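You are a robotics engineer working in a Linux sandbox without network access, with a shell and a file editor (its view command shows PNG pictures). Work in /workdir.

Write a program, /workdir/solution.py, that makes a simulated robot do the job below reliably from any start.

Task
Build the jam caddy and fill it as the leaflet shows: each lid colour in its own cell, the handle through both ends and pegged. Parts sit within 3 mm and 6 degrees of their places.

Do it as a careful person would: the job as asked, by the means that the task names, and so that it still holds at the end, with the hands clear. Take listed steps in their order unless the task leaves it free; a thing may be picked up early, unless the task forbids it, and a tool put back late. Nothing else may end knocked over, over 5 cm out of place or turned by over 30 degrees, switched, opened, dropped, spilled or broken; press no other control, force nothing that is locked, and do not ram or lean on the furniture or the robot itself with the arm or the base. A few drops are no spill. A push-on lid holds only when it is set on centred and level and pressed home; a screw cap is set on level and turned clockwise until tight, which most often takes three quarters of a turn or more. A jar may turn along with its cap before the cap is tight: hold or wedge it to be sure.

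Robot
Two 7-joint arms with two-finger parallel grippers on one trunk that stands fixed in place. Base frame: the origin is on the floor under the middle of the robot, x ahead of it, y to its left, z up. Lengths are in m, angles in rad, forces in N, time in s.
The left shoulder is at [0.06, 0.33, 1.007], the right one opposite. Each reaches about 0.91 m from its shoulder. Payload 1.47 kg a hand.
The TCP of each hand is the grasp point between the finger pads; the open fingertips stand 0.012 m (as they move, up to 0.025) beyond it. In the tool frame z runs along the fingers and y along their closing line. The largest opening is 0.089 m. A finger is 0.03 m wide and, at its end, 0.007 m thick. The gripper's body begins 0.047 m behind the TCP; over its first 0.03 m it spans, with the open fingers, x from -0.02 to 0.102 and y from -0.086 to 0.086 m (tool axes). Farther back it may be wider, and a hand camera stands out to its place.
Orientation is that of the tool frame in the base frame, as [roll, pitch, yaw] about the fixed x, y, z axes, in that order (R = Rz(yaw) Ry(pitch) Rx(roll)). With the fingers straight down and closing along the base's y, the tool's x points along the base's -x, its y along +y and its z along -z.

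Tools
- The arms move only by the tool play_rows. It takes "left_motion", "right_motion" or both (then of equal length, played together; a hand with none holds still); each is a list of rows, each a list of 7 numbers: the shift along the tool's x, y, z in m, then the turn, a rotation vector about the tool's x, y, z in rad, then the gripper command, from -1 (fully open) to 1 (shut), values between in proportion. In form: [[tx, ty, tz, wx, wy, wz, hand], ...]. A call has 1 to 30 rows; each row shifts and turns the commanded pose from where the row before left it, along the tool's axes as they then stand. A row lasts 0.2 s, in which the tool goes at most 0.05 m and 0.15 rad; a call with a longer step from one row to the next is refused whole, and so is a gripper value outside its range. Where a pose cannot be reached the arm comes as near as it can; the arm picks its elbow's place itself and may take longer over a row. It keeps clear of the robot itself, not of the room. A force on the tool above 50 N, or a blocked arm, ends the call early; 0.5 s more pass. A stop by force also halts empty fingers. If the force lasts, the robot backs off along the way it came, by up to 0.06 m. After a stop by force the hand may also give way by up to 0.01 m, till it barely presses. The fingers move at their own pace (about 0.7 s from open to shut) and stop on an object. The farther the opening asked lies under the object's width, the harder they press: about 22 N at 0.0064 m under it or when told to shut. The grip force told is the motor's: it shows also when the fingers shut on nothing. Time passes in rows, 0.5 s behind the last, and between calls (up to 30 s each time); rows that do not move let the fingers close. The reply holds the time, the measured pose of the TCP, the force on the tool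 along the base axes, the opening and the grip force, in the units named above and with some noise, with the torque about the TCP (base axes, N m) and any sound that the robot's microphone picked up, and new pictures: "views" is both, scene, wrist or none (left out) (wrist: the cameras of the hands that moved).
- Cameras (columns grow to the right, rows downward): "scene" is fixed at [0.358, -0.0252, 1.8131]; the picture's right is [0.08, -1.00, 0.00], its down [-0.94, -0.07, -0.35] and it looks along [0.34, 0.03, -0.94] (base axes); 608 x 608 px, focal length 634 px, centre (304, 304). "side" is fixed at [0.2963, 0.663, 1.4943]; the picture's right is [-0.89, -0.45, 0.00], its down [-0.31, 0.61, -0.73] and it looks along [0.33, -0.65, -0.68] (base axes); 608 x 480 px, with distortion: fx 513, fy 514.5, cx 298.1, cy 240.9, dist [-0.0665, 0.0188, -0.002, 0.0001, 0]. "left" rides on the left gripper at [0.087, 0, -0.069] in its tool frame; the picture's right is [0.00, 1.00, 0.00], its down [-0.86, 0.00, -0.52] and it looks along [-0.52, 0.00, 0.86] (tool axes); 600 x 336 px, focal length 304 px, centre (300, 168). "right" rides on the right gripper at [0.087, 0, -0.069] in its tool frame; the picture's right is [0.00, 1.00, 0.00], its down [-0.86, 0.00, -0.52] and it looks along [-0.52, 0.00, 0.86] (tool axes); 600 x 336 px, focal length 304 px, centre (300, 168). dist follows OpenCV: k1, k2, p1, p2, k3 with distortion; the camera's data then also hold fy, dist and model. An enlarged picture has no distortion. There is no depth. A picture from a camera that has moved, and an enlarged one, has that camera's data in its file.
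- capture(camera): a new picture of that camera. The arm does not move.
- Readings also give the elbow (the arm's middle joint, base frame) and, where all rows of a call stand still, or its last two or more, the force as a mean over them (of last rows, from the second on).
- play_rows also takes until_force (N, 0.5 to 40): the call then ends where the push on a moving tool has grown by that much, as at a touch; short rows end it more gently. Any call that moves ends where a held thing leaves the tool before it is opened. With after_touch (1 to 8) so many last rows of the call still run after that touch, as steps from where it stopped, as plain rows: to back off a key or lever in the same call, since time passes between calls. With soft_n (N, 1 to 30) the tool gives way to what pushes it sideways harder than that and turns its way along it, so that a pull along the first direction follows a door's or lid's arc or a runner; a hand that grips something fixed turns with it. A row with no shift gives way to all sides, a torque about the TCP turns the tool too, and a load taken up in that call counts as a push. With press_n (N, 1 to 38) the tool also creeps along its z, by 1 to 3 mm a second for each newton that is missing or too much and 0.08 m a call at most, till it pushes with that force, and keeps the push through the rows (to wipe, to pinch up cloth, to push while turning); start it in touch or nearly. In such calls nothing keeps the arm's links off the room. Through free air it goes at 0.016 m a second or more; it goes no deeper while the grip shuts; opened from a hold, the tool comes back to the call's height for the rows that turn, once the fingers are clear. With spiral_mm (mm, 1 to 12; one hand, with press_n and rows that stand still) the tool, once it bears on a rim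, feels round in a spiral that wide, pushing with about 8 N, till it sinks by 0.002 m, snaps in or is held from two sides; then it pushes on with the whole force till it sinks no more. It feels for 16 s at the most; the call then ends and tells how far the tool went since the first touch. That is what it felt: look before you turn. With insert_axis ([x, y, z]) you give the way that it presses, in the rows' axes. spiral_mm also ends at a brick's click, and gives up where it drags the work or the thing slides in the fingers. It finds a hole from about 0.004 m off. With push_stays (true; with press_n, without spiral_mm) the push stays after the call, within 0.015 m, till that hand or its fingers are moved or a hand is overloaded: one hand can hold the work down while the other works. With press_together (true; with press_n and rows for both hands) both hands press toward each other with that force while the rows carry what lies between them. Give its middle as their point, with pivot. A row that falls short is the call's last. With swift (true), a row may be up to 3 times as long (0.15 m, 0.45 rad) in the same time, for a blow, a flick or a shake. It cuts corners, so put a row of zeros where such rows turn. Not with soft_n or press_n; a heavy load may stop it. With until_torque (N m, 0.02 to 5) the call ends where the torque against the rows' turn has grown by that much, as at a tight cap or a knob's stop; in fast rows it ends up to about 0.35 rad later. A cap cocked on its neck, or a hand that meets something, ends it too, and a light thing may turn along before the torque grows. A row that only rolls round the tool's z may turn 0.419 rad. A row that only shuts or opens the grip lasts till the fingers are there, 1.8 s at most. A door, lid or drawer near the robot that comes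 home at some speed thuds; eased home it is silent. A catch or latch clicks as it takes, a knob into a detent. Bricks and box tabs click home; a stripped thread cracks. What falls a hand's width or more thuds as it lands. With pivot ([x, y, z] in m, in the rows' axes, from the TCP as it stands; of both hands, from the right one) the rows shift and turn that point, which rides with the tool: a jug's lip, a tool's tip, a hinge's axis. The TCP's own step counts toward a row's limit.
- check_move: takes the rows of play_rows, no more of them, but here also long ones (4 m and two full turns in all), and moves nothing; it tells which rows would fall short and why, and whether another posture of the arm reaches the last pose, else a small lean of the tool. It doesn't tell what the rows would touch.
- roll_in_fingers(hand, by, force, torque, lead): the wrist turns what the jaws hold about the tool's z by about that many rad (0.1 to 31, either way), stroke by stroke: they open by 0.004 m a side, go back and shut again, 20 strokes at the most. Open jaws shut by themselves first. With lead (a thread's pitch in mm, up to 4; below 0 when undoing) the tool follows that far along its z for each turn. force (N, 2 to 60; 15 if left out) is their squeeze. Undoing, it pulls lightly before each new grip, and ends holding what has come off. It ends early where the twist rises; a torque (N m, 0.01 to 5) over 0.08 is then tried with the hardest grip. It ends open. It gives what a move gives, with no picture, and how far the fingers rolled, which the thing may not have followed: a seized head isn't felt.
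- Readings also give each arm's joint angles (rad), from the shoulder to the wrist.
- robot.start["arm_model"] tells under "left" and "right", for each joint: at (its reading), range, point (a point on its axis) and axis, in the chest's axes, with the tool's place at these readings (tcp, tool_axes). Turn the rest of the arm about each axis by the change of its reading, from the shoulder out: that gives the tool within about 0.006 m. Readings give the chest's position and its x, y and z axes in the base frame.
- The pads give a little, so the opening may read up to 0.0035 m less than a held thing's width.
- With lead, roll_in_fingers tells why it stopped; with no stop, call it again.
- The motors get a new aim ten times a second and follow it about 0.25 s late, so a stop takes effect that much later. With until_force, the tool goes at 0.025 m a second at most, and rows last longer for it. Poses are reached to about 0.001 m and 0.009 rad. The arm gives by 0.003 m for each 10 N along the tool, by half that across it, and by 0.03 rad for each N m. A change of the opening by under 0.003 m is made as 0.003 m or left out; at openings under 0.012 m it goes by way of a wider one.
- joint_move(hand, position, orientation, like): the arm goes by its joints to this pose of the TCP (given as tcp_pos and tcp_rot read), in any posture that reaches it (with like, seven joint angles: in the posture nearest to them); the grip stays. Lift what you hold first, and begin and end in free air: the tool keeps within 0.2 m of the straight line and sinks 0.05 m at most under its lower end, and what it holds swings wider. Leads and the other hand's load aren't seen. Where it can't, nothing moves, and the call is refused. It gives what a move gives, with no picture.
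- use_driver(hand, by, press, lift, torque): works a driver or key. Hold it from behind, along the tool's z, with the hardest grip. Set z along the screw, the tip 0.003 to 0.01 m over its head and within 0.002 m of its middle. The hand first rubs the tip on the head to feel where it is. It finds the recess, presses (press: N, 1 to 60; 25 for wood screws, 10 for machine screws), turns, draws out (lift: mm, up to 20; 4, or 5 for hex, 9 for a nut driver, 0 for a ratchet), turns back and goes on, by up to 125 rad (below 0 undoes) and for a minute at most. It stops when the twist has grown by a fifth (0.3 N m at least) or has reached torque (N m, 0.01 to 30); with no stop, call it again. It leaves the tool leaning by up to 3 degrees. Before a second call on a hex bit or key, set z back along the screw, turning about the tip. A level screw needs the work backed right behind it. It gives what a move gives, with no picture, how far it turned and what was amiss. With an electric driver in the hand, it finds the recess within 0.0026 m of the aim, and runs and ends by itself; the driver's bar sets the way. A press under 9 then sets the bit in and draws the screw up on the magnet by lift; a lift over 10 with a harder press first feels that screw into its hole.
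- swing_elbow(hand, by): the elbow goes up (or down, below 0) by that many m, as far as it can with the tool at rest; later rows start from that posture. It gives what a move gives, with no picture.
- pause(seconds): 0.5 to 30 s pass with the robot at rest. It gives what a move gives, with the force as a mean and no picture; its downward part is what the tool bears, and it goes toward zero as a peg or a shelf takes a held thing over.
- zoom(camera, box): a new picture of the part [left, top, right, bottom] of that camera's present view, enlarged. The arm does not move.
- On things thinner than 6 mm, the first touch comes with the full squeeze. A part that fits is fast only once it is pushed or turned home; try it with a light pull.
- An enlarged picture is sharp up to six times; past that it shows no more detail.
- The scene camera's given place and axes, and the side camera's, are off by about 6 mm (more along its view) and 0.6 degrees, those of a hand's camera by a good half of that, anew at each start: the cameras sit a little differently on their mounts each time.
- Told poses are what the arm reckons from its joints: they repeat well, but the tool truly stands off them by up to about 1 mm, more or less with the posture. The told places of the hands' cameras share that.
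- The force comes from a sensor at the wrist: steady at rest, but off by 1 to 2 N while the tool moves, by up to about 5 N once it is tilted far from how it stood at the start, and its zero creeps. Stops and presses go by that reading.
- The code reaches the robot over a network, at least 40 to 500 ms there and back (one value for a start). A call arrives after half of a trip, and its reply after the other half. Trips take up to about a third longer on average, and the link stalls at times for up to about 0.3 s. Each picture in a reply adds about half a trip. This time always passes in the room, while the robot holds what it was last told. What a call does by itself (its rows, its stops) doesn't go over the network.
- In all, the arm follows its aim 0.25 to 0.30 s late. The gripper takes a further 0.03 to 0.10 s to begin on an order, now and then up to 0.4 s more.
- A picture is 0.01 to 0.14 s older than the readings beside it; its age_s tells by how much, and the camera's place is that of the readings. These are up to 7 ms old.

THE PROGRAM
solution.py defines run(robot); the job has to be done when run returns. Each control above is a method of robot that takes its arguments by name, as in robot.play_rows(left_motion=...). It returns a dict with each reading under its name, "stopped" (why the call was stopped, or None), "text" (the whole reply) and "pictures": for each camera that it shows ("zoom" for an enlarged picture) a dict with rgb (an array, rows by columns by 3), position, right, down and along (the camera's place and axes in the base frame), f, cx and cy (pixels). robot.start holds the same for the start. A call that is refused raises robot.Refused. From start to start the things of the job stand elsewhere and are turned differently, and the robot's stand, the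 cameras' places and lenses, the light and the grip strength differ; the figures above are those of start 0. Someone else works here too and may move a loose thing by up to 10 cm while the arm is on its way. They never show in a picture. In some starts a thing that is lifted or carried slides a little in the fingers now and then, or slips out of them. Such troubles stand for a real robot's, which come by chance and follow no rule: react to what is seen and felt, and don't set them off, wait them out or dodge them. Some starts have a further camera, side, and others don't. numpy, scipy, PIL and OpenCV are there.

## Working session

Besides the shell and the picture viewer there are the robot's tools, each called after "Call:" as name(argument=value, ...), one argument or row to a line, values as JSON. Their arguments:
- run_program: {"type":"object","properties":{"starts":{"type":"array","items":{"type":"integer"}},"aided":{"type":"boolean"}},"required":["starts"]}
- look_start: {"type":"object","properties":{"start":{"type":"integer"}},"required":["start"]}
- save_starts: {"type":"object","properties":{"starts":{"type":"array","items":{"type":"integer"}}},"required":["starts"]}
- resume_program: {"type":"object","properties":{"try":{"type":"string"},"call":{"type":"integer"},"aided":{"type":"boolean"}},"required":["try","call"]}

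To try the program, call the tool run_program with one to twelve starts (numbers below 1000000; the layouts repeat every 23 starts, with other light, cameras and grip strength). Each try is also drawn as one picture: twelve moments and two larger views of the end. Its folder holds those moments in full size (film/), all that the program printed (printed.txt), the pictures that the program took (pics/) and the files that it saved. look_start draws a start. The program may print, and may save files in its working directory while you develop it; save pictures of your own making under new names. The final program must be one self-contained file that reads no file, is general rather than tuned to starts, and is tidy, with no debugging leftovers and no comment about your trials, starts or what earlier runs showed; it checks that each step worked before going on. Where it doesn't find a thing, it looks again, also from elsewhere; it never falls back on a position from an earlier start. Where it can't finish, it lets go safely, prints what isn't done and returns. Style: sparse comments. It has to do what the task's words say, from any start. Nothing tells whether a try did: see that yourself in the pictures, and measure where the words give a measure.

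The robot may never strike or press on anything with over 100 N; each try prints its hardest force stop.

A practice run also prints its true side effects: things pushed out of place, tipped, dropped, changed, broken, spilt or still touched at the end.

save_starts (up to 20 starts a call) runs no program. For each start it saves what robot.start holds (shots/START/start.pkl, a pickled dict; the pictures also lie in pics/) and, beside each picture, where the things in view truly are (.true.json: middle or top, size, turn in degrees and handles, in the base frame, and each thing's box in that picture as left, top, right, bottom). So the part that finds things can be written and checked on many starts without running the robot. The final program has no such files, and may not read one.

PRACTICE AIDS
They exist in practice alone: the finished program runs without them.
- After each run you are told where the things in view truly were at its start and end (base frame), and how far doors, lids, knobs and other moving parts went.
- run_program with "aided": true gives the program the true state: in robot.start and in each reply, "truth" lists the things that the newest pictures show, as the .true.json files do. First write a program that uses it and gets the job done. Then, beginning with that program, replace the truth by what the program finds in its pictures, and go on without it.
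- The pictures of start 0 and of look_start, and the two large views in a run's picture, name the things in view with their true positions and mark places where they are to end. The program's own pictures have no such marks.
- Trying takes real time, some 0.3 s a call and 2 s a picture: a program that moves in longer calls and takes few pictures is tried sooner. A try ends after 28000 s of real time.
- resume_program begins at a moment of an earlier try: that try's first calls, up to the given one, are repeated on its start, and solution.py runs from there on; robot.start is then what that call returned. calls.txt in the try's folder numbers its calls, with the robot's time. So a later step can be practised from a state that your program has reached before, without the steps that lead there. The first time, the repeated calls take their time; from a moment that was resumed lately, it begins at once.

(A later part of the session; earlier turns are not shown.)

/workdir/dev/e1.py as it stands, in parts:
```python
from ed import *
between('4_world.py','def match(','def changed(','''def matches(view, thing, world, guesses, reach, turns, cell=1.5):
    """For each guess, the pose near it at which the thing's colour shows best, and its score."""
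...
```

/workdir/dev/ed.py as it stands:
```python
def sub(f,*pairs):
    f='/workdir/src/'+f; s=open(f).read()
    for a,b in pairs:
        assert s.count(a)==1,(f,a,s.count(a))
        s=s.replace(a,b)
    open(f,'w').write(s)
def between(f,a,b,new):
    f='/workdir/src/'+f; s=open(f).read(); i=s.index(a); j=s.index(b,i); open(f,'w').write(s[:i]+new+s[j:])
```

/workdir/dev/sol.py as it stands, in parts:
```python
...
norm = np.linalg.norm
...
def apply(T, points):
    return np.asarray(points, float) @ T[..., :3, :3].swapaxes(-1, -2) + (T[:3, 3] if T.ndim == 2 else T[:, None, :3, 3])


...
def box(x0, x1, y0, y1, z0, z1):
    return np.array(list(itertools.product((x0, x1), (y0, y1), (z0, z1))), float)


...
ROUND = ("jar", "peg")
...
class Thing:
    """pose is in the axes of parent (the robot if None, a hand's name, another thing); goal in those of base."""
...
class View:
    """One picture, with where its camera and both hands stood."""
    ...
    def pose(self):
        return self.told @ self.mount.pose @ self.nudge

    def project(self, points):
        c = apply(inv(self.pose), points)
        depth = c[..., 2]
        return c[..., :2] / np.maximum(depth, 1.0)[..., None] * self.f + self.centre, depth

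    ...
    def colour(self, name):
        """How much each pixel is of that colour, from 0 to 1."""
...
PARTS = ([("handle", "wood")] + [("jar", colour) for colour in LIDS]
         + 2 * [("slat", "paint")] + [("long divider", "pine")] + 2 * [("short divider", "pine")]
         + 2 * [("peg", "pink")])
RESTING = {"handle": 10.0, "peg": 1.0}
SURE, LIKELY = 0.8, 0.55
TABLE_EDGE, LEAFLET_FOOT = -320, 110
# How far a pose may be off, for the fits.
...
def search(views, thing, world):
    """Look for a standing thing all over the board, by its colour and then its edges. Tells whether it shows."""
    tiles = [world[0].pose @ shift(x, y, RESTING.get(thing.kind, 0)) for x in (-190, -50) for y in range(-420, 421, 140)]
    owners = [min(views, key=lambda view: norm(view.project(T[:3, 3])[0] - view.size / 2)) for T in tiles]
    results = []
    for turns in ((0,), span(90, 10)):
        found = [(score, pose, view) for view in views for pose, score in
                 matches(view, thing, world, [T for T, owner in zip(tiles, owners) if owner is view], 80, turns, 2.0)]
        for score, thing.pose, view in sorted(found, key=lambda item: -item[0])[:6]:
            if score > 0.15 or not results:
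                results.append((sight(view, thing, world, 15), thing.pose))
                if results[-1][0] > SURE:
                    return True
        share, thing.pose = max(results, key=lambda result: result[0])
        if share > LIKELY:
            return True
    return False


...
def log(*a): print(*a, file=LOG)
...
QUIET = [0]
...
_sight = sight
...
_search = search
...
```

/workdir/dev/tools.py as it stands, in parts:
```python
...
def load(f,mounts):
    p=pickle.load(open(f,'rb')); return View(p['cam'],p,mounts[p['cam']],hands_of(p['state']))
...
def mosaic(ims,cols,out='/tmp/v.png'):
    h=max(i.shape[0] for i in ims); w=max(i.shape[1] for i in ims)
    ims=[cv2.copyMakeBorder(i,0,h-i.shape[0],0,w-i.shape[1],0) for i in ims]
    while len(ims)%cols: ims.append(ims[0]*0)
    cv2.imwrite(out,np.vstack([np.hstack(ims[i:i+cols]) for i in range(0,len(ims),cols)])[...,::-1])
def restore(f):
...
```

Call:
run_program(
  starts=[15,30,27,46,47,48,49,50,51,52,53,54],
  aided=true,
)

```text
start 15: the program ran to its end; ended at 82 s after 46 calls; force stops 0; side effects: none; picture: runs/019_start15/film.png
truly, at the start (base frame, m): caddy frame middle [0.734, 0.021, 0.795], turned -91.0 degrees; side slat middle [0.589, 0.323, 0.748], turned -91.0 degrees; side slat middle [0.644, 0.322, 0.748], turned -91.0 degrees; long divider middle [0.702, 0.321, 0.748], turned -91.0 degrees; short divider middle [0.762, 0.39, 0.748], turned -91.0 degrees; short divider middle [0.76, 0.245, 0.748], turned -91.0 degrees; strawberry jam jar middle [0.669, -0.273, 0.76], turned -116.0 degrees; apricot jam jar middle [0.582, -0.357, 0.76], turned -99.0 degrees; plum jam jar middle [0.67, -0.188, 0.76], turned -82.0 degrees; gooseberry jam jar middle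 [0.584, -0.272, 0.76], turned -115.0 degrees; blueberry jam jar middle [0.667, -0.358, 0.76], turned -98.0 degrees; lemon jam jar middle [0.585, -0.187, 0.76], turned -81.0 degrees; handle bar middle [0.749, -0.27, 0.749], turned -91.0 degrees; peg middle [0.591, 0.183, 0.752], turned -91.0 degrees; peg middle [0.661, 0.182, 0.752], turned -91.0 degrees; scrap tin middle [0.715, 0.71, 0.734], turned -90.0 degrees
truly, at the end (base frame, m): caddy frame middle [0.621, 0.039, 0.795], turned -90.0 degrees; side slat middle [0.589, 0.323, 0.748], turned -91.0 degrees; side slat middle [0.644, 0.322, 0.748], turned -91.0 degrees; long divider middle [0.702, 0.321, 0.748], turned -91.0 degrees; short divider middle [0.762, 0.39, 0.748], turned -91.0 degrees; short divider middle [0.76, 0.245, 0.748], turned -91.0 degrees; strawberry jam jar middle [0.669, -0.273, 0.76], turned -116.0 degrees; apricot jam jar middle [0.582, -0.357, 0.76], turned -99.0 degrees; plum jam jar middle [0.67, -0.188, 0.76], turned -82.0 degrees; gooseberry jam jar middle [0.584, -0.272, 0.76], turned -115.0 degrees; blueberry jam jar middle [0.667, -0.358, 0.76], turned -98.0 degrees; lemon jam jar middle [0.585, -0.187, 0.76], turned -81.0 degrees; handle bar middle [0.749, -0.27, 0.749], turned -91.0 degrees; peg middle [0.591, 0.183, 0.752], turned -91.0 degrees; peg middle [0.661, 0.182, 0.752], turned -91.0 degrees; cream work board middle [0.794, 0.02, 0.738], turned -91.0 degrees

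start 30: the program ran to its end; ended at 109 s after 59 calls; force stops 0; side effects: none; picture: runs/019_start30/film.png
truly, at the start (base frame, m): caddy frame middle [0.737, -0.038, 0.795], turned -92.0 degrees; side slat middle [0.597, 0.267, 0.748], turned -92.0 degrees; side slat middle [0.652, 0.265, 0.748], turned -92.0 degrees; long divider middle [0.71, 0.263, 0.748], turned -92.0 degrees; short divider middle [0.771, 0.331, 0.748], turned -92.0 degrees; short divider middle [0.767, 0.186, 0.748], turned -92.0 degrees; strawberry jam jar middle [0.667, -0.331, 0.76], turned -117.0 degrees; apricot jam jar middle [0.579, -0.413, 0.76], turned -100.0 degrees; plum jam jar middle [0.67, -0.246, 0.76], turned -83.0 degrees; gooseberry jam jar middle [0.582, -0.328, 0.76], turned -116.0 degrees; blueberry jam jar middle [0.664, -0.415, 0.76], turned -99.0 degrees; lemon jam jar middle [0.585, -0.243, 0.76], turned -82.0 degrees; handle bar middle [0.747, -0.328, 0.749], turned -92.0 degrees; peg middle [0.597, 0.127, 0.752], turned -92.0 degrees; peg middle [0.667, 0.125, 0.752], turned -92.0 degrees; cream work board middle [0.797, -0.04, 0.738], turned -92.0 degrees
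truly, at the end (base frame, m): caddy frame middle [0.619, -0.035, 0.795], turned -90.0 degrees; side slat middle [0.597, 0.267, 0.748], turned -92.0 degrees; side slat middle [0.652, 0.265, 0.748], turned -92.0 degrees; long divider middle [0.71, 0.263, 0.748], turned -92.0 degrees; short divider middle [0.771, 0.331, 0.748], turned -92.0 degrees; short divider middle [0.767, 0.186, 0.748], turned -92.0 degrees; strawberry jam jar middle [0.667, -0.331, 0.76], turned -117.0 degrees; apricot jam jar middle [0.579, -0.413, 0.76], turned -100.0 degrees; plum jam jar middle [0.67, -0.246, 0.76], turned -83.0 degrees; gooseberry jam jar middle [0.582, -0.328, 0.76], turned -116.0 degrees; blueberry jam jar middle [0.664, -0.415, 0.76], turned -99.0 degrees; lemon jam jar middle [0.585, -0.243, 0.76], turned -82.0 degrees; handle bar middle [0.747, -0.328, 0.749], turned -92.0 degrees; peg middle [0.597, 0.127, 0.752], turned -92.0 degrees; peg middle [0.667, 0.125, 0.752], turned -92.0 degrees; cream work board middle [0.797, -0.04, 0.738], turned -92.0 degrees

start 27: the program ran to its end; ended at 105 s after 60 calls; force stops 0; side effects: none; picture: runs/019_start27/film.png
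truly, at the start (base frame, m): caddy frame middle [0.731, -0.01, 0.795], turned -92.0 degrees; side slat middle [0.589, 0.294, 0.748], turned -92.0 degrees; side slat middle [0.644, 0.293, 0.748], turned -92.0 degrees; long divider middle [0.702, 0.291, 0.748], turned -92.0 degrees; short divider middle [0.763, 0.359, 0.748], turned -92.0 degrees; short divider middle [0.759, 0.214, 0.748], turned -92.0 degrees; strawberry jam jar middle [0.663, -0.303, 0.76], turned -117.0 degrees; apricot jam jar middle [0.576, -0.386, 0.76], turned -100.0 degrees; plum jam jar middle [0.665, -0.218, 0.76], turned -83.0 degrees; gooseberry jam jar middle [0.578, -0.301, 0.76], turned -116.0 degrees; blueberry jam jar middle [0.661, -0.388, 0.76], turned -99.0 degrees; lemon jam jar middle [0.58, -0.216, 0.76], turned -82.0 degrees; handle bar middle [0.743, -0.3, 0.749], turned -92.0 degrees; peg middle [0.59, 0.154, 0.752], turned -92.0 degrees; peg middle [0.66, 0.152, 0.752], turned -92.0 degrees
truly, at the end (base frame, m): caddy frame middle [0.599, -0.01, 0.795], turned -90.0 degrees; side slat middle [0.589, 0.294, 0.748], turned -92.0 degrees; side slat middle [0.644, 0.293, 0.748], turned -92.0 degrees; long divider middle [0.702, 0.291, 0.748], turned -92.0 degrees; short divider middle [0.763, 0.359, 0.748], turned -92.0 degrees; short divider middle [0.759, 0.214, 0.748], turned -92.0 degrees; strawberry jam jar middle [0.663, -0.303, 0.76], turned -117.0 degrees; apricot jam jar middle [0.576, -0.386, 0.76], turned -100.0 degrees; plum jam jar middle [0.665, -0.218, 0.76], turned -83.0 degrees; gooseberry jam jar middle [0.578, -0.301, 0.76], turned -116.0 degrees; blueberry jam jar middle [0.661, -0.388, 0.76], turned -99.0 degrees; lemon jam jar middle [0.58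, -0.216, 0.76], turned -82.0 degrees; handle bar middle [0.743, -0.3, 0.749], turned -92.0 degrees; peg middle [0.59, 0.154, 0.752], turned -92.0 degrees; peg middle [0.66, 0.152, 0.752], turned -92.0 degrees; cream work board middle [0.791, -0.012, 0.738], turned -92.0 degrees

start 46: the program ran to its end; ended at 93 s after 44 calls; force stops 0; side effects: none; picture: runs/019_start46/film.png
truly, at the start (base frame, m): caddy frame middle [0.746, 0.0, 0.795], turned -91.0 degrees; side slat middle [0.6, 0.302, 0.748], turned -91.0 degrees; side slat middle [0.655, 0.301, 0.748], turned -91.0 degrees; long divider middle [0.713, 0.3, 0.748], turned -91.0 degrees; short divider middle [0.772, 0.37, 0.748], turned -91.0 degrees; short divider middle [0.771, 0.225, 0.748], turned -91.0 degrees; strawberry jam jar middle [0.683, -0.294, 0.76], turned -116.0 degrees; apricot jam jar middle [0.597, -0.378, 0.76], turned -99.0 degrees; plum jam jar middle [0.684, -0.209, 0.76], turned -82.0 degrees; gooseberry jam jar middle [0.598, -0.293, 0.76], turned -115.0 degrees; blueberry jam jar middle [0.682, -0.379, 0.76], turned -98.0 degrees; lemon jam jar middle [0.599, -0.208, 0.76], turned -81.0 degrees; handle bar middle [0.763, -0.29, 0.749], turned -91.0 degrees; peg middle [0.603, 0.162, 0.752], turned -91.0 degrees; peg middle [0.673, 0.161, 0.752], turned -91.0 degrees
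truly, at the end (base frame, m): caddy frame middle [0.616, 0.0, 0.795], turned -90.0 degrees; side slat middle [0.6, 0.302, 0.748], turned -91.0 degrees; side slat middle [0.655, 0.301, 0.748], turned -91.0 degrees; long divider middle [0.713, 0.3, 0.748], turned -91.0 degrees; short divider middle [0.772, 0.37, 0.748], turned -91.0 degrees; short divider middle [0.771, 0.225, 0.748], turned -91.0 degrees; strawberry jam jar middle [0.683, -0.294, 0.76], turned -116.0 degrees; apricot jam jar middle [0.597, -0.378, 0.76], turned -99.0 degrees; plum jam jar middle [0.684, -0.209, 0.76], turned -82.0 degrees; gooseberry jam jar middle [0.598, -0.293, 0.76], turned -115.0 degrees; blueberry jam jar middle [0.682, -0.379, 0.76], turned -98.0 degrees; lemon jam jar middle [0.599, -0.208, 0.76], turned -81.0 degrees; handle bar middle [0.763, -0.29, 0.749], turned -91.0 degrees; peg middle [0.603, 0.162, 0.752], turned -91.0 degrees; peg middle [0.673, 0.161, 0.752], turned -91.0 degrees; cream work board middle [0.806, -0.001, 0.738], turned -91.0 degrees

start 47: the program ran to its end; ended at 78 s after 44 calls; force stops 0; side effects: none; picture: runs/019_start47/film.png
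truly, at the start (base frame, m): caddy frame middle [0.743, 0.02, 0.795], turned -87.0 degrees; side slat middle [0.576, 0.311, 0.748], turned -87.0 degrees; side slat middle [0.631, 0.314, 0.748], turned -87.0 degrees; long divider middle [0.689, 0.317, 0.748], turned -87.0 degrees; short divider middle [0.744, 0.39, 0.748], turned -87.0 degrees; short divider middle [0.752, 0.245, 0.748], turned -87.0 degrees; strawberry jam jar middle [0.7, -0.278, 0.76], turned -112.0 degrees; apricot jam jar middle [0.62, -0.368, 0.76], turned -95.0 degrees; plum jam jar middle [0.695, -0.193, 0.76], turned -78.0 degrees; gooseberry jam jar middle [0.615, -0.283, 0.76], turned -111.0 degrees; blueberry jam jar middle [0.705, -0.363, 0.76], turned -94.0 degrees; lemon jam jar middle [0.61, -0.198, 0.76], turned -77.0 degrees; handle bar middle [0.779, -0.269, 0.749], turned -87.0 degrees; peg middle [0.589, 0.171, 0.752], turned -87.0 degrees; peg middle [0.659, 0.175, 0.752], turned -87.0 degrees
truly, at the end (base frame, m): caddy frame middle [0.623, -0.001, 0.795], turned -90.0 degrees; side slat middle [0.576, 0.311, 0.748], turned -87.0 degrees; side slat middle [0.631, 0.314, 0.748], turned -87.0 degrees; long divider middle [0.689, 0.317, 0.748], turned -87.0 degrees; short divider middle [0.744, 0.39, 0.748], turned -87.0 degrees; short divider middle [0.752, 0.245, 0.748], turned -87.0 degrees; strawberry jam jar middle [0.7, -0.278, 0.76], turned -112.0 degrees; apricot jam jar middle [0.62, -0.368, 0.76], turned -95.0 degrees; plum jam jar middle [0.695, -0.193, 0.76], turned -78.0 degrees; gooseberry jam jar middle [0.615, -0.283, 0.76], turned -111.0 degrees; blueberry jam jar middle [0.705, -0.363, 0.76], turned -94.0 degrees; lemon jam jar middle [0.61, -0.198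, 0.76], turned -77.0 degrees; handle bar middle [0.779, -0.269, 0.749], turned -87.0 degrees; peg middle [0.589, 0.171, 0.752], turned -87.0 degrees; peg middle [0.659, 0.175, 0.752], turned -87.0 degrees; cream work board middle [0.803, 0.023, 0.738], turned -87.0 degrees

start 48: the program ran to its end; ended at 89 s after 44 calls; force stops 0; side effects: none; picture: runs/019_start48/film.png
truly, at the start (base frame, m): caddy frame middle [0.716, 0.061, 0.795], turned -89.0 degrees; side slat middle [0.559, 0.357, 0.748], turned -89.0 degrees; side slat middle [0.614, 0.359, 0.748], turned -89.0 degrees; long divider middle [0.672, 0.36, 0.748], turned -89.0 degrees; short divider middle [0.73, 0.431, 0.748], turned -89.0 degrees; short divider middle [0.733, 0.286, 0.748], turned -89.0 degrees; strawberry jam jar middle [0.662, -0.236, 0.76], turned -114.0 degrees; apricot jam jar middle [0.579, -0.322, 0.76], turned -97.0 degrees; plum jam jar middle [0.66, -0.151, 0.76], turned -80.0 degrees; gooseberry jam jar middle [0.577, -0.237, 0.76], turned -113.0 degrees; blueberry jam jar middle [0.664, -0.321, 0.76], turned -96.0 degrees; lemon jam jar middle [0.575, -0.152, 0.76], turned -79.0 degrees; handle bar middle [0.742, -0.229, 0.749], turned -89.0 degrees; peg middle [0.567, 0.218, 0.752], turned -89.0 degrees; peg middle [0.637, 0.219, 0.752], turned -89.0 degrees
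truly, at the end (base frame, m): caddy frame middle [0.604, 0.055, 0.795], turned -90.0 degrees; side slat middle [0.559, 0.357, 0.748], turned -89.0 degrees; side slat middle [0.614, 0.359, 0.748], turned -89.0 degrees; long divider middle [0.672, 0.36, 0.748], turned -89.0 degrees; short divider middle [0.73, 0.431, 0.748], turned -89.0 degrees; short divider middle [0.733, 0.286, 0.748], turned -89.0 degrees; strawberry jam jar middle [0.662, -0.236, 0.76], turned -114.0 degrees; apricot jam jar middle [0.579, -0.322, 0.76], turned -97.0 degrees; plum jam jar middle [0.66, -0.151, 0.76], turned -80.0 degrees; gooseberry jam jar middle [0.577, -0.237, 0.76], turned -113.0 degrees; blueberry jam jar middle [0.664, -0.321, 0.76], turned -96.0 degrees; lemon jam jar middle [0.575, -0.152, 0.76], turned -79.0 degrees; handle bar middle [0.742, -0.229, 0.749], turned -89.0 degrees; peg middle [0.567, 0.218, 0.752], turned -89.0 degrees; peg middle [0.637, 0.219, 0.752], turned -89.0 degrees; cream work board middle [0.776, 0.062, 0.738], turned -89.0 degrees

start 49: the program ran to its end; ended at 90 s after 51 calls; force stops 0; side effects: none; picture: runs/019_start49/film.png
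truly, at the start (base frame, m): caddy frame middle [0.745, -0.028, 0.795], turned -92.0 degrees; side slat middle [0.606, 0.277, 0.748], turned -92.0 degrees; side slat middle [0.661, 0.275, 0.748], turned -92.0 degrees; long divider middle [0.719, 0.273, 0.748], turned -92.0 degrees; short divider middle [0.78, 0.341, 0.748], turned -92.0 degrees; short divider middle [0.775, 0.196, 0.748], turned -92.0 degrees; strawberry jam jar middle [0.675, -0.321, 0.76], turned -117.0 degrees; apricot jam jar middle [0.587, -0.403, 0.76], turned -100.0 degrees; plum jam jar middle [0.678, -0.236, 0.76], turned -83.0 degrees; gooseberry jam jar middle [0.59, -0.318, 0.76], turned -116.0 degrees; blueberry jam jar middle [0.672, -0.406, 0.76], turned -99.0 degrees; lemon jam jar middle [0.593, -0.233, 0.76], turned -82.0 degrees; handle bar middle [0.755, -0.318, 0.749], turned -92.0 degrees; peg middle [0.606, 0.137, 0.752], turned -92.0 degrees; peg middle [0.676, 0.135, 0.752], turned -92.0 degrees
truly, at the end (base frame, m): caddy frame middle [0.624, -0.029, 0.795], turned -90.0 degrees; side slat middle [0.606, 0.277, 0.748], turned -92.0 degrees; side slat middle [0.661, 0.275, 0.748], turned -92.0 degrees; long divider middle [0.719, 0.273, 0.748], turned -92.0 degrees; short divider middle [0.78, 0.341, 0.748], turned -92.0 degrees; short divider middle [0.775, 0.196, 0.748], turned -92.0 degrees; strawberry jam jar middle [0.675, -0.321, 0.76], turned -117.0 degrees; apricot jam jar middle [0.587, -0.403, 0.76], turned -100.0 degrees; plum jam jar middle [0.678, -0.236, 0.76], turned -83.0 degrees; gooseberry jam jar middle [0.59, -0.318, 0.76], turned -116.0 degrees; blueberry jam jar middle [0.672, -0.406, 0.76], turned -99.0 degrees; lemon jam jar middle [0.593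, -0.233, 0.76], turned -82.0 degrees; handle bar middle [0.755, -0.318, 0.749], turned -92.0 degrees; peg middle [0.606, 0.137, 0.752], turned -92.0 degrees; peg middle [0.676, 0.135, 0.752], turned -92.0 degrees; cream work board middle [0.805, -0.03, 0.738], turned -92.0 degrees

start 50: the program ran to its end; ended at 82 s after 44 calls; force stops 0; side effects: none; picture: runs/019_start50/film.png
truly, at the start (base frame, m): caddy frame middle [0.731, -0.01, 0.795], turned -92.0 degrees; side slat middle [0.589, 0.294, 0.748], turned -92.0 degrees; side slat middle [0.644, 0.293, 0.748], turned -92.0 degrees; long divider middle [0.702, 0.291, 0.748], turned -92.0 degrees; short divider middle [0.763, 0.36, 0.748], turned -92.0 degrees; short divider middle [0.759, 0.215, 0.748], turned -92.0 degrees; strawberry jam jar middle [0.663, -0.303, 0.76], turned -117.0 degrees; apricot jam jar middle [0.576, -0.386, 0.76], turned -100.0 degrees; plum jam jar middle [0.665, -0.218, 0.76], turned -83.0 degrees; gooseberry jam jar middle [0.578, -0.301, 0.76], turned -116.0 degrees; blueberry jam jar middle [0.661, -0.388, 0.76], turned -99.0 degrees; lemon jam jar middle [0.58, -0.216, 0.76], turned -82.0 degrees; handle bar middle [0.743, -0.3, 0.749], turned -92.0 degrees; peg middle [0.59, 0.154, 0.752], turned -92.0 degrees; peg middle [0.66, 0.152, 0.752], turned -92.0 degrees
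truly, at the end (base frame, m): caddy frame middle [0.611, -0.005, 0.795], turned -90.0 degrees; side slat middle [0.589, 0.294, 0.748], turned -92.0 degrees; side slat middle [0.644, 0.293, 0.748], turned -92.0 degrees; long divider middle [0.702, 0.291, 0.748], turned -92.0 degrees; short divider middle [0.763, 0.36, 0.748], turned -92.0 degrees; short divider middle [0.759, 0.215, 0.748], turned -92.0 degrees; strawberry jam jar middle [0.663, -0.303, 0.76], turned -117.0 degrees; apricot jam jar middle [0.576, -0.386, 0.76], turned -100.0 degrees; plum jam jar middle [0.665, -0.218, 0.76], turned -83.0 degrees; gooseberry jam jar middle [0.578, -0.301, 0.76], turned -116.0 degrees; blueberry jam jar middle [0.661, -0.388, 0.76], turned -99.0 degrees; lemon jam jar middle [0.58, -0.216, 0.76], turned -82.0 degrees; handle bar middle [0.743, -0.3, 0.749], turned -92.0 degrees; peg middle [0.59, 0.154, 0.752], turned -92.0 degrees; peg middle [0.66, 0.152, 0.752], turned -92.0 degrees; cream work board middle [0.791, -0.011, 0.738], turned -92.0 degrees

start 51: the program ran to its end; ended at 71 s after 44 calls; force stops 0; side effects: none; picture: runs/019_start51/film.png
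truly, at the start (base frame, m): caddy frame middle [0.724, -0.042, 0.795], turned -93.0 degrees; side slat middle [0.587, 0.264, 0.748], turned -93.0 degrees; side slat middle [0.642, 0.262, 0.748], turned -93.0 degrees; long divider middle [0.7, 0.259, 0.748], turned -93.0 degrees; short divider middle [0.763, 0.326, 0.748], turned -93.0 degrees; short divider middle [0.756, 0.181, 0.748], turned -93.0 degrees; strawberry jam jar middle [0.65, -0.334, 0.76], turned -118.0 degrees; apricot jam jar middle [0.562, -0.415, 0.76], turned -101.0 degrees; plum jam jar middle [0.654, -0.249, 0.76], turned -84.0 degrees; gooseberry jam jar middle [0.565, -0.33, 0.76], turned -117.0 degrees; blueberry jam jar middle [0.646, -0.419, 0.76], turned -100.0 degrees; lemon jam jar middle [0.569, -0.245, 0.76], turned -83.0 degrees; handle bar middle [0.73, -0.333, 0.749], turned -93.0 degrees; peg middle [0.586, 0.124, 0.752], turned -93.0 degrees; peg middle [0.656, 0.121, 0.752], turned -93.0 degrees
truly, at the end (base frame, m): caddy frame middle [0.607, -0.05, 0.795], turned -90.0 degrees; side slat middle [0.587, 0.264, 0.748], turned -93.0 degrees; side slat middle [0.642, 0.262, 0.748], turned -93.0 degrees; long divider middle [0.7, 0.259, 0.748], turned -93.0 degrees; short divider middle [0.763, 0.326, 0.748], turned -93.0 degrees; short divider middle [0.756, 0.181, 0.748], turned -93.0 degrees; strawberry jam jar middle [0.65, -0.334, 0.76], turned -118.0 degrees; apricot jam jar middle [0.562, -0.415, 0.76], turned -101.0 degrees; plum jam jar middle [0.654, -0.249, 0.76], turned -84.0 degrees; gooseberry jam jar middle [0.565, -0.33, 0.76], turned -117.0 degrees; blueberry jam jar middle [0.646, -0.419, 0.76], turned -100.0 degrees; lemon jam jar middle [0.569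, -0.245, 0.76], turned -83.0 degrees; handle bar middle [0.73, -0.333, 0.749], turned -93.0 degrees; peg middle [0.586, 0.124, 0.752], turned -93.0 degrees; peg middle [0.656, 0.121, 0.752], turned -93.0 degrees; cream work board middle [0.784, -0.045, 0.738], turned -93.0 degrees

start 52: the program ran to its end; ended at 78 s after 44 calls; force stops 0; side effects: none; picture: runs/019_start52/film.png
truly, at the start (base frame, m): caddy frame middle [0.742, 0.017, 0.795], turned -89.0 degrees; side slat middle [0.589, 0.316, 0.748], turned -89.0 degrees; side slat middle [0.644, 0.316, 0.748], turned -89.0 degrees; long divider middle [0.702, 0.317, 0.748], turned -89.0 degrees; short divider middle [0.76, 0.387, 0.748], turned -89.0 degrees; short divider middle [0.762, 0.242, 0.748], turned -89.0 degrees; strawberry jam jar middle [0.685, -0.278, 0.76], turned -114.0 degrees; apricot jam jar middle [0.601, -0.364, 0.76], turned -97.0 degrees; plum jam jar middle [0.684, -0.193, 0.76], turned -80.0 degrees; gooseberry jam jar middle [0.6, -0.279, 0.76], turned -113.0 degrees; blueberry jam jar middle [0.686, -0.363, 0.76], turned -96.0 degrees; lemon jam jar middle [0.599, -0.194, 0.76], turned -79.0 degrees; handle bar middle [0.765, -0.273, 0.749], turned -89.0 degrees; peg middle [0.595, 0.176, 0.752], turned -89.0 degrees; peg middle [0.665, 0.176, 0.752], turned -89.0 degrees; scrap tin middle [0.715, 0.71, 0.734], turned -90.0 degrees
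truly, at the end (base frame, m): caddy frame middle [0.613, 0.028, 0.795], turned -90.0 degrees; side slat middle [0.589, 0.316, 0.748], turned -89.0 degrees; side slat middle [0.644, 0.316, 0.748], turned -89.0 degrees; long divider middle [0.702, 0.317, 0.748], turned -89.0 degrees; short divider middle [0.76, 0.387, 0.748], turned -89.0 degrees; short divider middle [0.762, 0.242, 0.748], turned -89.0 degrees; strawberry jam jar middle [0.685, -0.278, 0.76], turned -114.0 degrees; apricot jam jar middle [0.601, -0.364, 0.76], turned -97.0 degrees; plum jam jar middle [0.684, -0.193, 0.76], turned -80.0 degrees; gooseberry jam jar middle [0.6, -0.279, 0.76], turned -113.0 degrees; blueberry jam jar middle [0.686, -0.363, 0.76], turned -96.0 degrees; lemon jam jar middle [0.599, -0.194, 0.76], turned -79.0 degrees; handle bar middle [0.765, -0.273, 0.749], turned -89.0 degrees; peg middle [0.595, 0.176, 0.752], turned -89.0 degrees; peg middle [0.665, 0.176, 0.752], turned -89.0 degrees; cream work board middle [0.802, 0.018, 0.738], turned -89.0 degrees

start 53: the program ran to its end; ended at 76 s after 43 calls; force stops 0; side effects: none; picture: runs/019_start53/film.png
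truly, at the start (base frame, m): caddy frame middle [0.737, -0.038, 0.795], turned -92.0 degrees; side slat middle [0.597, 0.267, 0.748], turned -92.0 degrees; side slat middle [0.652, 0.265, 0.748], turned -92.0 degrees; long divider middle [0.71, 0.263, 0.748], turned -92.0 degrees; short divider middle [0.771, 0.331, 0.748], turned -92.0 degrees; short divider middle [0.767, 0.186, 0.748], turned -92.0 degrees; strawberry jam jar middle [0.667, -0.331, 0.76], turned -117.0 degrees; apricot jam jar middle [0.579, -0.413, 0.76], turned -100.0 degrees; plum jam jar middle [0.67, -0.246, 0.76], turned -83.0 degrees; gooseberry jam jar middle [0.582, -0.328, 0.76], turned -116.0 degrees; blueberry jam jar middle [0.664, -0.415, 0.76], turned -99.0 degrees; lemon jam jar middle [0.585, -0.243, 0.76], turned -82.0 degrees; handle bar middle [0.747, -0.328, 0.749], turned -92.0 degrees; peg middle [0.597, 0.127, 0.752], turned -92.0 degrees; peg middle [0.667, 0.125, 0.752], turned -92.0 degrees
truly, at the end (base frame, m): caddy frame middle [0.62, -0.035, 0.795], turned -90.0 degrees; side slat middle [0.597, 0.267, 0.748], turned -92.0 degrees; side slat middle [0.652, 0.265, 0.748], turned -92.0 degrees; long divider middle [0.71, 0.263, 0.748], turned -92.0 degrees; short divider middle [0.771, 0.331, 0.748], turned -92.0 degrees; short divider middle [0.767, 0.186, 0.748], turned -92.0 degrees; strawberry jam jar middle [0.667, -0.331, 0.76], turned -117.0 degrees; apricot jam jar middle [0.579, -0.413, 0.76], turned -100.0 degrees; plum jam jar middle [0.67, -0.246, 0.76], turned -83.0 degrees; gooseberry jam jar middle [0.582, -0.328, 0.76], turned -116.0 degrees; blueberry jam jar middle [0.664, -0.415, 0.76], turned -99.0 degrees; lemon jam jar middle [0.585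, -0.243, 0.76], turned -82.0 degrees; handle bar middle [0.747, -0.328, 0.749], turned -92.0 degrees; peg middle [0.597, 0.127, 0.752], turned -92.0 degrees; peg middle [0.667, 0.125, 0.752], turned -92.0 degrees; cream work board middle [0.797, -0.04, 0.738], turned -92.0 degrees

start 54: the program ran to its end; ended at 116 s after 60 calls; force stops 0; side effects: none; picture: runs/019_start54/film.png
truly, at the start (base frame, m): caddy frame middle [0.732, -0.077, 0.795], turned -93.0 degrees; side slat middle [0.601, 0.232, 0.748], turned -93.0 degrees; side slat middle [0.656, 0.228, 0.748], turned -93.0 degrees; long divider middle [0.714, 0.225, 0.748], turned -93.0 degrees; short divider middle [0.777, 0.291, 0.748], turned -93.0 degrees; short divider middle [0.768, 0.146, 0.748], turned -93.0 degrees; strawberry jam jar middle [0.655, -0.368, 0.76], turned -118.0 degrees; apricot jam jar middle [0.565, -0.447, 0.76], turned -101.0 degrees; plum jam jar middle [0.66, -0.283, 0.76], turned -84.0 degrees; gooseberry jam jar middle [0.57, -0.363, 0.76], turned -117.0 degrees; blueberry jam jar middle [0.65, -0.453, 0.76], turned -100.0 degrees; lemon jam jar middle [0.575, -0.278, 0.76], turned -83.0 degrees; handle bar middle [0.735, -0.368, 0.749], turned -93.0 degrees; peg middle [0.597, 0.092, 0.752], turned -93.0 degrees; peg middle [0.667, 0.087, 0.752], turned -93.0 degrees
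truly, at the end (base frame, m): caddy frame middle [0.614, -0.066, 0.795], turned -90.0 degrees; side slat middle [0.601, 0.232, 0.748], turned -93.0 degrees; side slat middle [0.656, 0.228, 0.748], turned -93.0 degrees; long divider middle [0.714, 0.225, 0.748], turned -93.0 degrees; short divider middle [0.777, 0.291, 0.748], turned -93.0 degrees; short divider middle [0.768, 0.146, 0.748], turned -93.0 degrees; strawberry jam jar middle [0.655, -0.368, 0.76], turned -118.0 degrees; apricot jam jar middle [0.565, -0.447, 0.76], turned -101.0 degrees; plum jam jar middle [0.66, -0.283, 0.76], turned -84.0 degrees; gooseberry jam jar middle [0.57, -0.363, 0.76], turned -117.0 degrees; blueberry jam jar middle [0.65, -0.453, 0.76], turned -100.0 degrees; lemon jam jar middle [0.575, -0.278, 0.76], turned -83.0 degrees; handle bar middle [0.735, -0.368, 0.749], turned -93.0 degrees; peg middle [0.597, 0.092, 0.752], turned -93.0 degrees; peg middle [0.667, 0.087, 0.752], turned -93.0 degrees; cream work board middle [0.792, -0.081, 0.738], turned -93.0 degrees
```

```bash
cd /workdir; cat > dev/sv.sh <<'E'
#!/bin/bash
# survey summary
for d in /workdir/runs/$1_*; do echo "${d##*_} $(grep -c TROUBLE $d/log.txt)T $(grep -E '^PARTS' $d/log.txt | sed -E 's/ h[-0-9.]+ t[0-9.]+//g; s/,73[0-9.]+//g; s/caddy frame//; s/\.[0-9],/,/g' | cut -c7-75) | $(sed -n '/^find_parts/,/^PARTS/p' $d/log.txt | grep sight | awk '{for(i=1;i<=NF;i++) if($i=="True"||$i=="False") printf "%s%s ", substr($2,1,2), substr($(i+1),2,3)}') $(grep -m1 -E 'sight.* frame' $d/log.txt | awk '{print $5}')"; done
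E
chmod +x dev/sv.sh; dev/sv.sh 019; for s in 30 27 54 49; do echo $s; grep -E "sight.* frame|TROUBLE" runs/019_start$s/log.txt | cut -c1-90; done
```

```text
start15 0T board (797,25.5) frame (620,40.3) [('', [0.734, 0.021, 0.795])] ora(- | ha.96 re.82 or.81 ye.77 ye.77 gr.84 bl.89 pu.89 sl.99 sl.99 lo.56 lo.44 lo.43 lo.93 sh.85 sh.92 pe.86 pe.85  0.81
start27 0T board (781,-13.6) frame (600,-10.6) [('', [0.731, -0.01, 0.795])] ora | ha.96 re.89 or.81 ye.64 ye.62 gr.92 bl.89 pu.93 sl.99 sl.90 lo.95 sh.97 sh.96 pe.82 pe.85  0.61
start30 0T board (799,-42.1) frame (619,-34.8) [('', [0.737, -0.038, 0.795])] or | ha.93 re.84 or.81 ye.86 gr.78 bl.89 pu.91 sl.92 sl.92 lo.91 sh.93 sh.91 pe.90 pe.86  0.84
start46 0T board (802,-3.0) frame (616,-0.0) [('', [0.746, 0, 0.795])] ora(-207, | ha.98 re.90 or.75 or.75 ye.65 ye.65 gr.87 bl.86 pu.86 sl.99 sl.98 lo.91 sh.84 sh.85 pe.82 pe.87  0.90
start47 0T board (803,19.5) frame (622,-0.8) [('', [0.743, 0.02, 0.795])] sla(-2 | ha.98 re.75 re.75 or.90 ye.67 ye.69 gr.91 bl.82 pu.92 sl.99 sl.99 lo.92 sh.85 sh.85 pe.85 pe.86  0.65
start48 0T board (778,61.5) frame (604,55.1) [('', [0.716, 0.061, 0.795])] sla(- | ha.98 re.81 or.82 ye.71 ye.74 gr.83 bl.75 bl.74 bl.72 bl.69 pu.90 sl.99 sl.99 lo.93 sh.92 sh.90 pe.88 pe.96  0.78
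start49 0T board (805,-33.0) frame (623,-28.3) [('', [0.745, -0.028, 0.795])] or | ha.92 re.78 re.78 or.81 ye.80 ye.79 gr.83 bl.81 pu.86 sl.99 sl.99 lo.36 lo.50 lo.44 lo.50 lo.93 sh.96 sh.89 pe.87 pe.96  0.78
start50 0T board (793,-7.5) frame (611,-5.8) [('', [0.731, -0.01, 0.795])] ora(- | ha.97 re.78 re.78 or.75 ye.73 ye.73 gr.78 bl.96 pu.91 sl.99 sl.99 lo.93 sh.85 sh.89 pe.80 pe.84  0.88
start51 0T board (787,-49.5) frame (608,-51.2) [('', [0.724, -0.042, 0.795])] or | ha.98 re.91 or.90 ye.73 ye.75 gr.91 bl.83 pu.94 sl.98 sl.97 lo.90 sh.91 sh.85 pe.90 pe.88  0.88
start52 0T board (800,19.5) frame (612,28.4) [('', [0.742, 0.017, 0.795])] sla(- | ha.93 re.88 or.81 ye.72 ye.72 gr.90 bl.76 bl.76 pu.94 sl.98 sl.99 lo.86 sh.91 sh.92 pe.96 pe.96  0.84
start53 0T board (797,-37.5) frame (620,-33.2) [('', [0.737, -0.038, 0.795])] or | ha.95 re.94 or.91 ye.85 gr.83 bl.95 pu.94 sl.99 sl.98 lo.55 lo.34 lo.42 lo.49 lo.54 sh.94 sh.86 pe.81 pe.86  0.81
start54 0T board (792,-75.0) frame (613,-65.9) [('', [0.732, -0.077, 0.795])] or | ha.99 re.83 or.75 or.56 ye.70 ye.71 gr.84 bl.75 bl.75 bl.74 pu.84 sl.99 sl.98 lo.94 sh.97 sh.90 pe.97 pe.96  0.81
30
 sight3 frame r15 True 0.84 0.49 (718.8,-45.0,730.7 h-2.26 t0.0) moved 1.3
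 sight6 frame r30 True 0.92 0.67 (739.8,-38.7,734.3 h-2.14 t0.0) moved 22.4
 sight7 frame r30 True 0.89 0.67 (740.1,-38.5,734.9 h-2.03 t0.0) moved 0.8
 sight8 frame r0 True 0.89 0.60 (740.0,-38.2,735.3 h-2.10 t0.0) moved 0.6
 sight9 frame r30 True 0.87 0.67 (600.9,-42.0,735.1 h-0.26 t0.0) moved 0.9
 sight19 frame r30 True 0.90 0.67 (597.6,-41.5,730.9 h-0.13 t0.0) moved 1.0
 sight20 frame r0 True 0.87 0.60 (597.9,-41.9,731.1 h-0.18 t0.0) moved 0.6
 sight21 frame r30 True 0.92 0.67 (619.0,-34.8,731.0 h-0.44 t0.0) moved 1.7
27
 sight3 frame r15 True 0.61 0.67 (708.7,-11.2,730.7 h-1.70 t0.0) moved 4.4
 sight3 frame r15 False 0.29 0.67 (711.5,42.9,731.0 h-1.00 t0.0) moved 0.0
 sight2 frame r15 False 0.20 0.50 (708.6,-77.1,731.0 h-1.00 t0.0) moved 0.0
 sight2 frame r15 False 0.10 0.50 (523.7,-456.6,731.0 h-1.00 t0.0) moved 0.0
 sight3 frame r15 False 0.26 0.33 (653.0,-6.7,731.0 h-1.00 t0.0) moved 0.0
 sight2 frame r15 False 0.13 0.25 (526.1,-374.6,731.0 h-1.00 t0.0) moved 0.0
 sight6 frame r30 True 0.92 0.67 (729.4,-10.2,735.1 h-1.64 t0.0) moved 21.2
 sight7 frame r30 True 0.92 0.67 (729.7,-10.1,735.4 h-1.72 t0.0) moved 0.6
 sight8 frame r0 True 0.90 0.60 (729.8,-10.0,735.5 h-1.78 t0.0) moved 0.3
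 sight9 frame r30 True 0.87 0.67 (581.7,-14.4,735.4 h-0.39 t0.0) moved 2.2
 sight19 frame r30 True 0.87 0.67 (584.2,-14.8,731.2 h-0.03 t0.0) moved 3.3
 sight20 frame r0 True 0.86 0.60 (584.3,-15.0,731.3 h0.01 t0.0) moved 0.3
 sight21 frame r30 True 0.90 0.67 (600.1,-10.6,731.1 h-0.04 t0.0) moved 1.1
54
 sight3 frame r15 True 0.81 0.67 (738.0,-49.8,731.0 h-3.12 t0.0) moved 2.2
 sight6 frame r30 True 0.93 0.60 (732.9,-77.9,730.0 h-3.62 t0.0) moved 29.3
 sight7 frame r30 True 0.91 0.67 (733.1,-77.9,729.4 h-3.70 t0.0) moved 0.6
 sight8 frame r0 True 0.94 0.60 (732.9,-77.6,729.6 h-3.72 t0.0) moved 0.4
 sight9 frame r30 True 0.92 0.67 (618.8,-38.8,729.5 h-0.47 t0.0) moved 1.5
 sight19 frame r30 True 0.95 0.67 (617.6,-38.2,730.6 h-0.17 t0.0) moved 1.3
 sight20 frame r0 True 0.95 0.60 (617.9,-38.4,730.8 h-0.16 t0.0) moved 0.4
 sight21 frame r30 True 0.95 0.67 (613.4,-65.9,730.5 h-0.04 t0.0) moved 0.5
49
 sight3 frame r15 True 0.78 0.67 (742.7,-30.4,731.8 h-1.88 t0.0) moved 1.7
 sight3 frame r15 False 0.36 0.67 (744.9,25.7,731.0 h-2.00 t0.0) moved 0.0
 sight2 frame r15 False 0.19 0.50 (741.1,-94.2,731.0 h-2.00 t0.0) moved 0.0
 sight3 frame r15 False 0.25 0.63 (692.1,-27.4,731.0 h-2.00 t0.0) moved 0.0
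 sight2 frame r15 False 0.09 0.67 (547.5,-479.1,731.0 h-2.00 t0.0) moved 0.0
 sight2 frame r15 False 0.26 0.00 (712.3,-298.1,731.0 h-2.00 t0.0) moved 0.0
 sight6 frame r30 True 0.93 0.67 (743.8,-30.1,734.0 h-1.91 t0.0) moved 2.5
 sight7 frame r0 True 0.94 0.60 (743.8,-30.5,734.1 h-1.86 t0.0) moved 0.5
 sight8 frame r30 True 0.93 0.60 (743.4,-30.1,733.5 h-1.88 t0.0) moved 0.9
 sight9 frame r0 True 0.95 0.60 (743.4,-30.1,733.6 h-1.87 t0.0) moved 0.1
 sight10 frame r30 True 0.93 0.67 (622.9,-31.4,733.4 h-0.05 t0.0) moved 1.9
```

```bash
cd /workdir/dev && grep -h PARTS ../runs/019_start53/log.txt | cut -c100-400; cat > t52.py <<'E'
from tools import *
ims=[]
for s in sys.argv[1:]:
    V,U,W,_,_=restore(f'/workdir/runs/019_start{s}/search_handle.pkl'); v=V[2]
    uv=v.project(apply(W[0].pose,box(-240,0,140,440,0,30)))[0]; (x0,y0),(x1,y1)=uv.min(0).astype(int).clip(0),uv.max(0).astype(int)
    a=v.rgb[y0:y1,x0:x1]; b=(np.dstack([v.colour('pine')]*3)*255).astype(np.uint8)[y0:y1,x0:x1]
    ims+=[cv2.resize(i,(400,330)) for i in (a,b)]
mosaic(ims,4)
E
python3 t52.py 53 49 15 46 52 54
```

```text
[0.737, -0.038, 0.795])] ora(-218,-375) gre(-215,-290) yel(-213,-204) sla(-200,308) peg(-200,167) sla(-145,306) blu(-133,-378) red(-130,-292) peg(-130,164) pur(-127,-207) han(-50,-290) lon(-32,286) sho(-31,226) sho(-26,371)
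```

View /tmp/v.png

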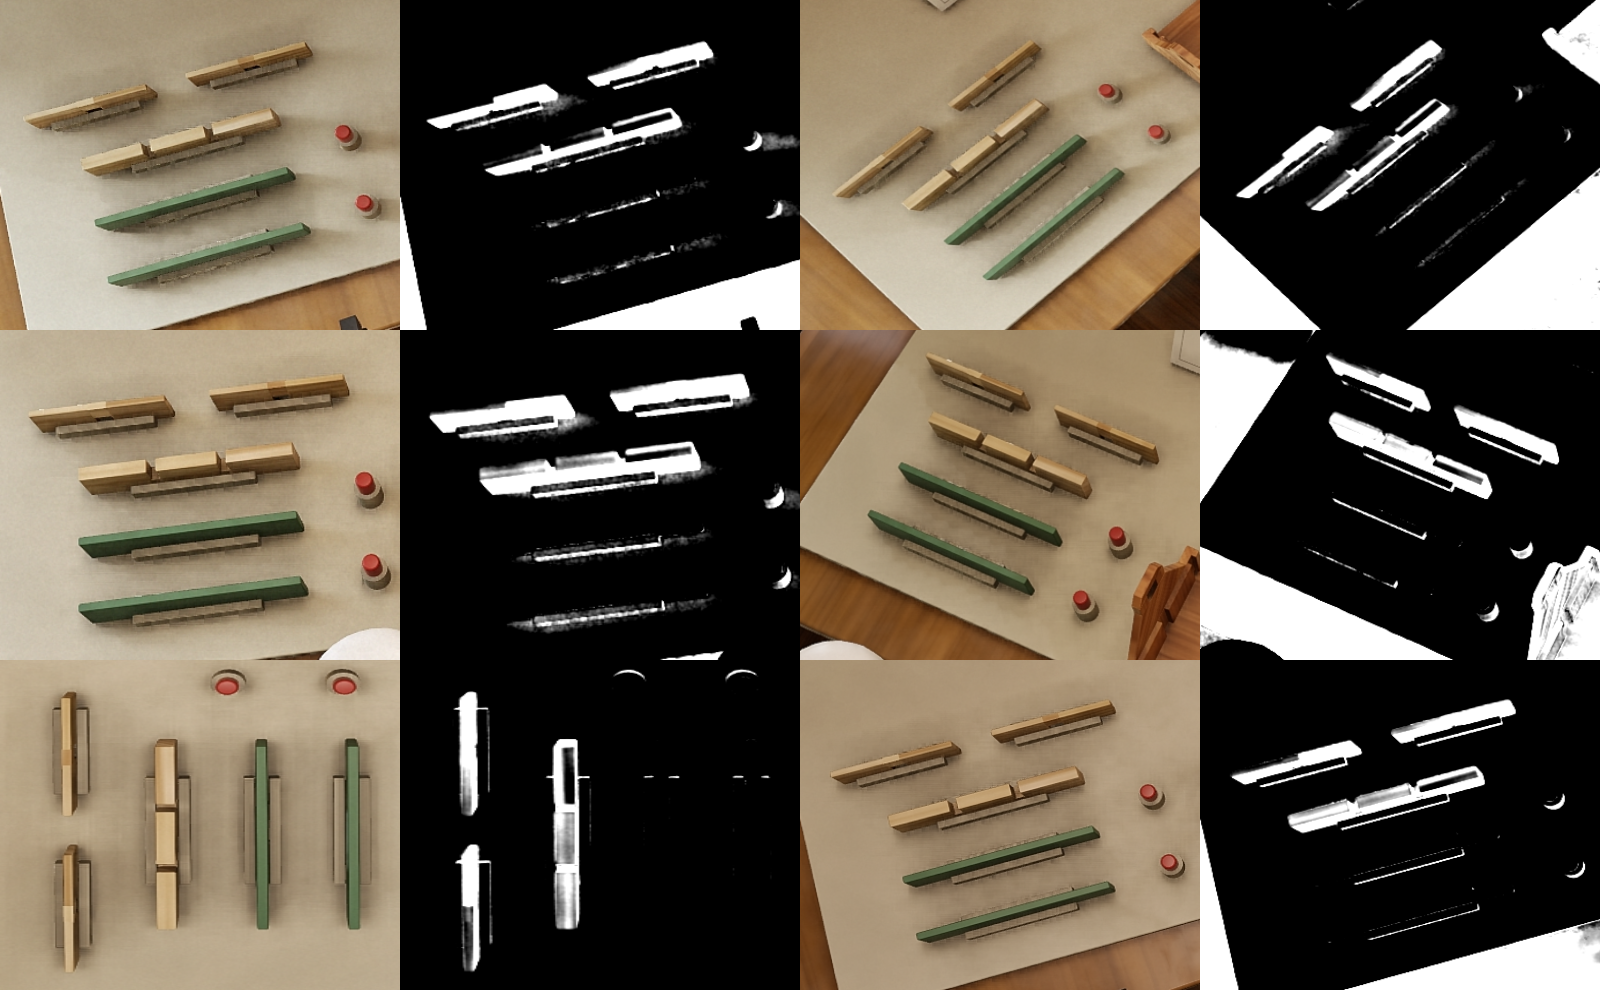

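```bash
cd /workdir/dev && cat > e3.py <<'E'
from ed import *
sub('4_world.py',('''+ 2 * [("slat", "paint")] + [("long divider", "pine")] + 2 * [("short divider", "pine")]''','''+ 2 * [("slat", "paint")] + 2 * [("short divider", "pine")] + [("long divider", "pine")]'''),
('SURE, LIKELY = 0.8, 0.55\n',''),('results[-1][0] > SURE','results[-1][0] > 0.8'),('if share > LIKELY:','if share > (0.5 if thing.kind in (*ROUND, "frame") else 0.68):'))
E
python3 e3.py; cd ..; ./build.sh dev; cd dev; cat > t53.py <<'E'
from tools import *
import sol,glob
from multiprocessing import Pool
KEY={"red": "strawb", "orange": "apricot", "purple": "plum", "green": "goose", "blue": "blueb", "yellow": "lemon"}
sol.log=lambda *a:0; sol.QUIET[0]=1
def spoil(v,seed):
    r=np.random.default_rng(seed); im=v.rgb.astype(np.float32)*r.uniform(.88,1.12,3)*r.uniform(.65,1.25)
    im=cv2.GaussianBlur(im,(0,0),r.uniform(.3,1.1))+r.normal(0,r.uniform(0,5),im.shape); T=v.told
    p=dict(rgb=im.clip(0,255).astype(np.uint8),position=T[:3,3]/1000,right=T[:3,0],down=T[:3,1],along=T[:3,2],f=v.f,cx=v.centre[0]+.5,cy=v.centre[1]+.5)
    return View(v.camera,p,v.mount,v.hands,v.cream)
def one(a):
    f,seed=a; V,U,W,_,_=restore(f); T=pickle.load(open(f,'rb'))['start']; T=T.get('things',T) if isinstance(T,dict) else T
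    if seed: V=[spoil(v,seed*1000+len(f)+sum(f.encode())) for v in V]
    out=f.split('/')[-2][4:]+f'/{seed} '; t0=time.time(); worst=0
    for kind,colour in PARTS:
        t=Thing(kind,W[1].pose,colour); sh=[]
        def sg(*a): r=sol._sight(*a); sh.append(r); return r
        sol.sight=sg; ok=sol._search(V,t,W)
        e=min(norm(np.array(x['centre'])[:2]*1000-t.pose[:2,3]) for x in T if KEY.get(colour,kind) in x['name'])
        if ok: W.append(t); worst=max(worst,e)
        if not ok or e>4 or max(sh)<.7 or len(sh)>4: out+=f' {t.name[:3]}{"" if ok else "-MISS"} {max(sh):.2f}x{len(sh)} e{e:.0f};'
    return out+f' worst {worst:.1f} {time.time()-t0:.0f}s'
if __name__=='__main__':
    with Pool(2) as P:
        for r in P.imap(one,[(f,int(s)) for s in sys.argv[2:] for f in sorted(glob.glob(f'/workdir/runs/{sys.argv[1]}_*/search_handle.pkl'))]): print(r,flush=True)
E
timeout 570 python3 t53.py 019 0 1 2
```

```text
start15/0  worst 2.3 5s
start27/0  yel 0.64x2 e1; worst 2.7 5s
start30/0  worst 2.4 4s
start46/0  yel 0.65x2 e1; sho-MISS 0.63x10 e228; worst 2.7 9s
start47/0  yel 0.69x2 e1; worst 2.2 5s
start48/0  worst 2.3 4s
start49/0  worst 2.9 4s
start50/0  worst 1.8 4s
start51/0  worst 2.7 4s
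start52/0  worst 1.6 4s
start53/0  worst 3.4 4s
start54/0  worst 1.8 4s
start15/1  sho 0.80x6 e2; worst 2.3 7s
start27/1  worst 2.8 4s
start30/1  worst 2.3 4s
start46/1  ora 0.65x2 e2; yel 0.66x2 e1; sho 0.78x5 e2; worst 3.5 7s
start47/1  yel 0.69x2 e1; worst 2.2 5s
start48/1  yel 0.70x2 e0; blu 0.69x4 e1; worst 2.3 5s
start49/1  worst 2.9 5s
start50/1  worst 1.8 4s
start51/1  worst 2.7 4s
start52/1  worst 1.6 4s
start53/1  worst 3.4 4s
start54/1  ora 0.68x2 e2; worst 1.8 4s
start15/2  ora 0.67x2 e1; yel 0.66x2 e1; blu 0.61x3 e1; sho 0.80x6 e2; sho 0.72x6 e2; lon 0.80x6 e2; worst 2.3 11s
start27/2  yel 0.63x2 e1; worst 2.7 5s
start30/2  ora 0.69x2 e1; worst 2.3 5s
start46/2  yel 0.66x2 e1; sho 0.87x11 e370; worst 370.1 8s
start47/2  red 0.69x2 e2; worst 2.3 5s
start48/2  blu 0.66x4 e1; sho 0.79x6 e2; sho 0.78x6 e1; worst 2.4 8s
start49/2  red 0.69x2 e1; yel 0.67x2 e1; blu 0.69x4 e1; worst 2.9 5s
start50/2  red 0.67x2 e2; yel 0.61x2 e1; gre 0.70x1 e1; worst 1.9 6s
start51/2  blu 0.66x3 e3; sho 0.75x5 e2; sho 0.74x5 e2; worst 2.7 7s
start52/2  ora 0.65x2 e4; lon-MISS 0.00x6 e1; worst 4.1 7s
start53/2  worst 3.4 4s
start54/2  ora 0.66x2 e2; blu 0.66x3 e2; worst 1.7 4s
```

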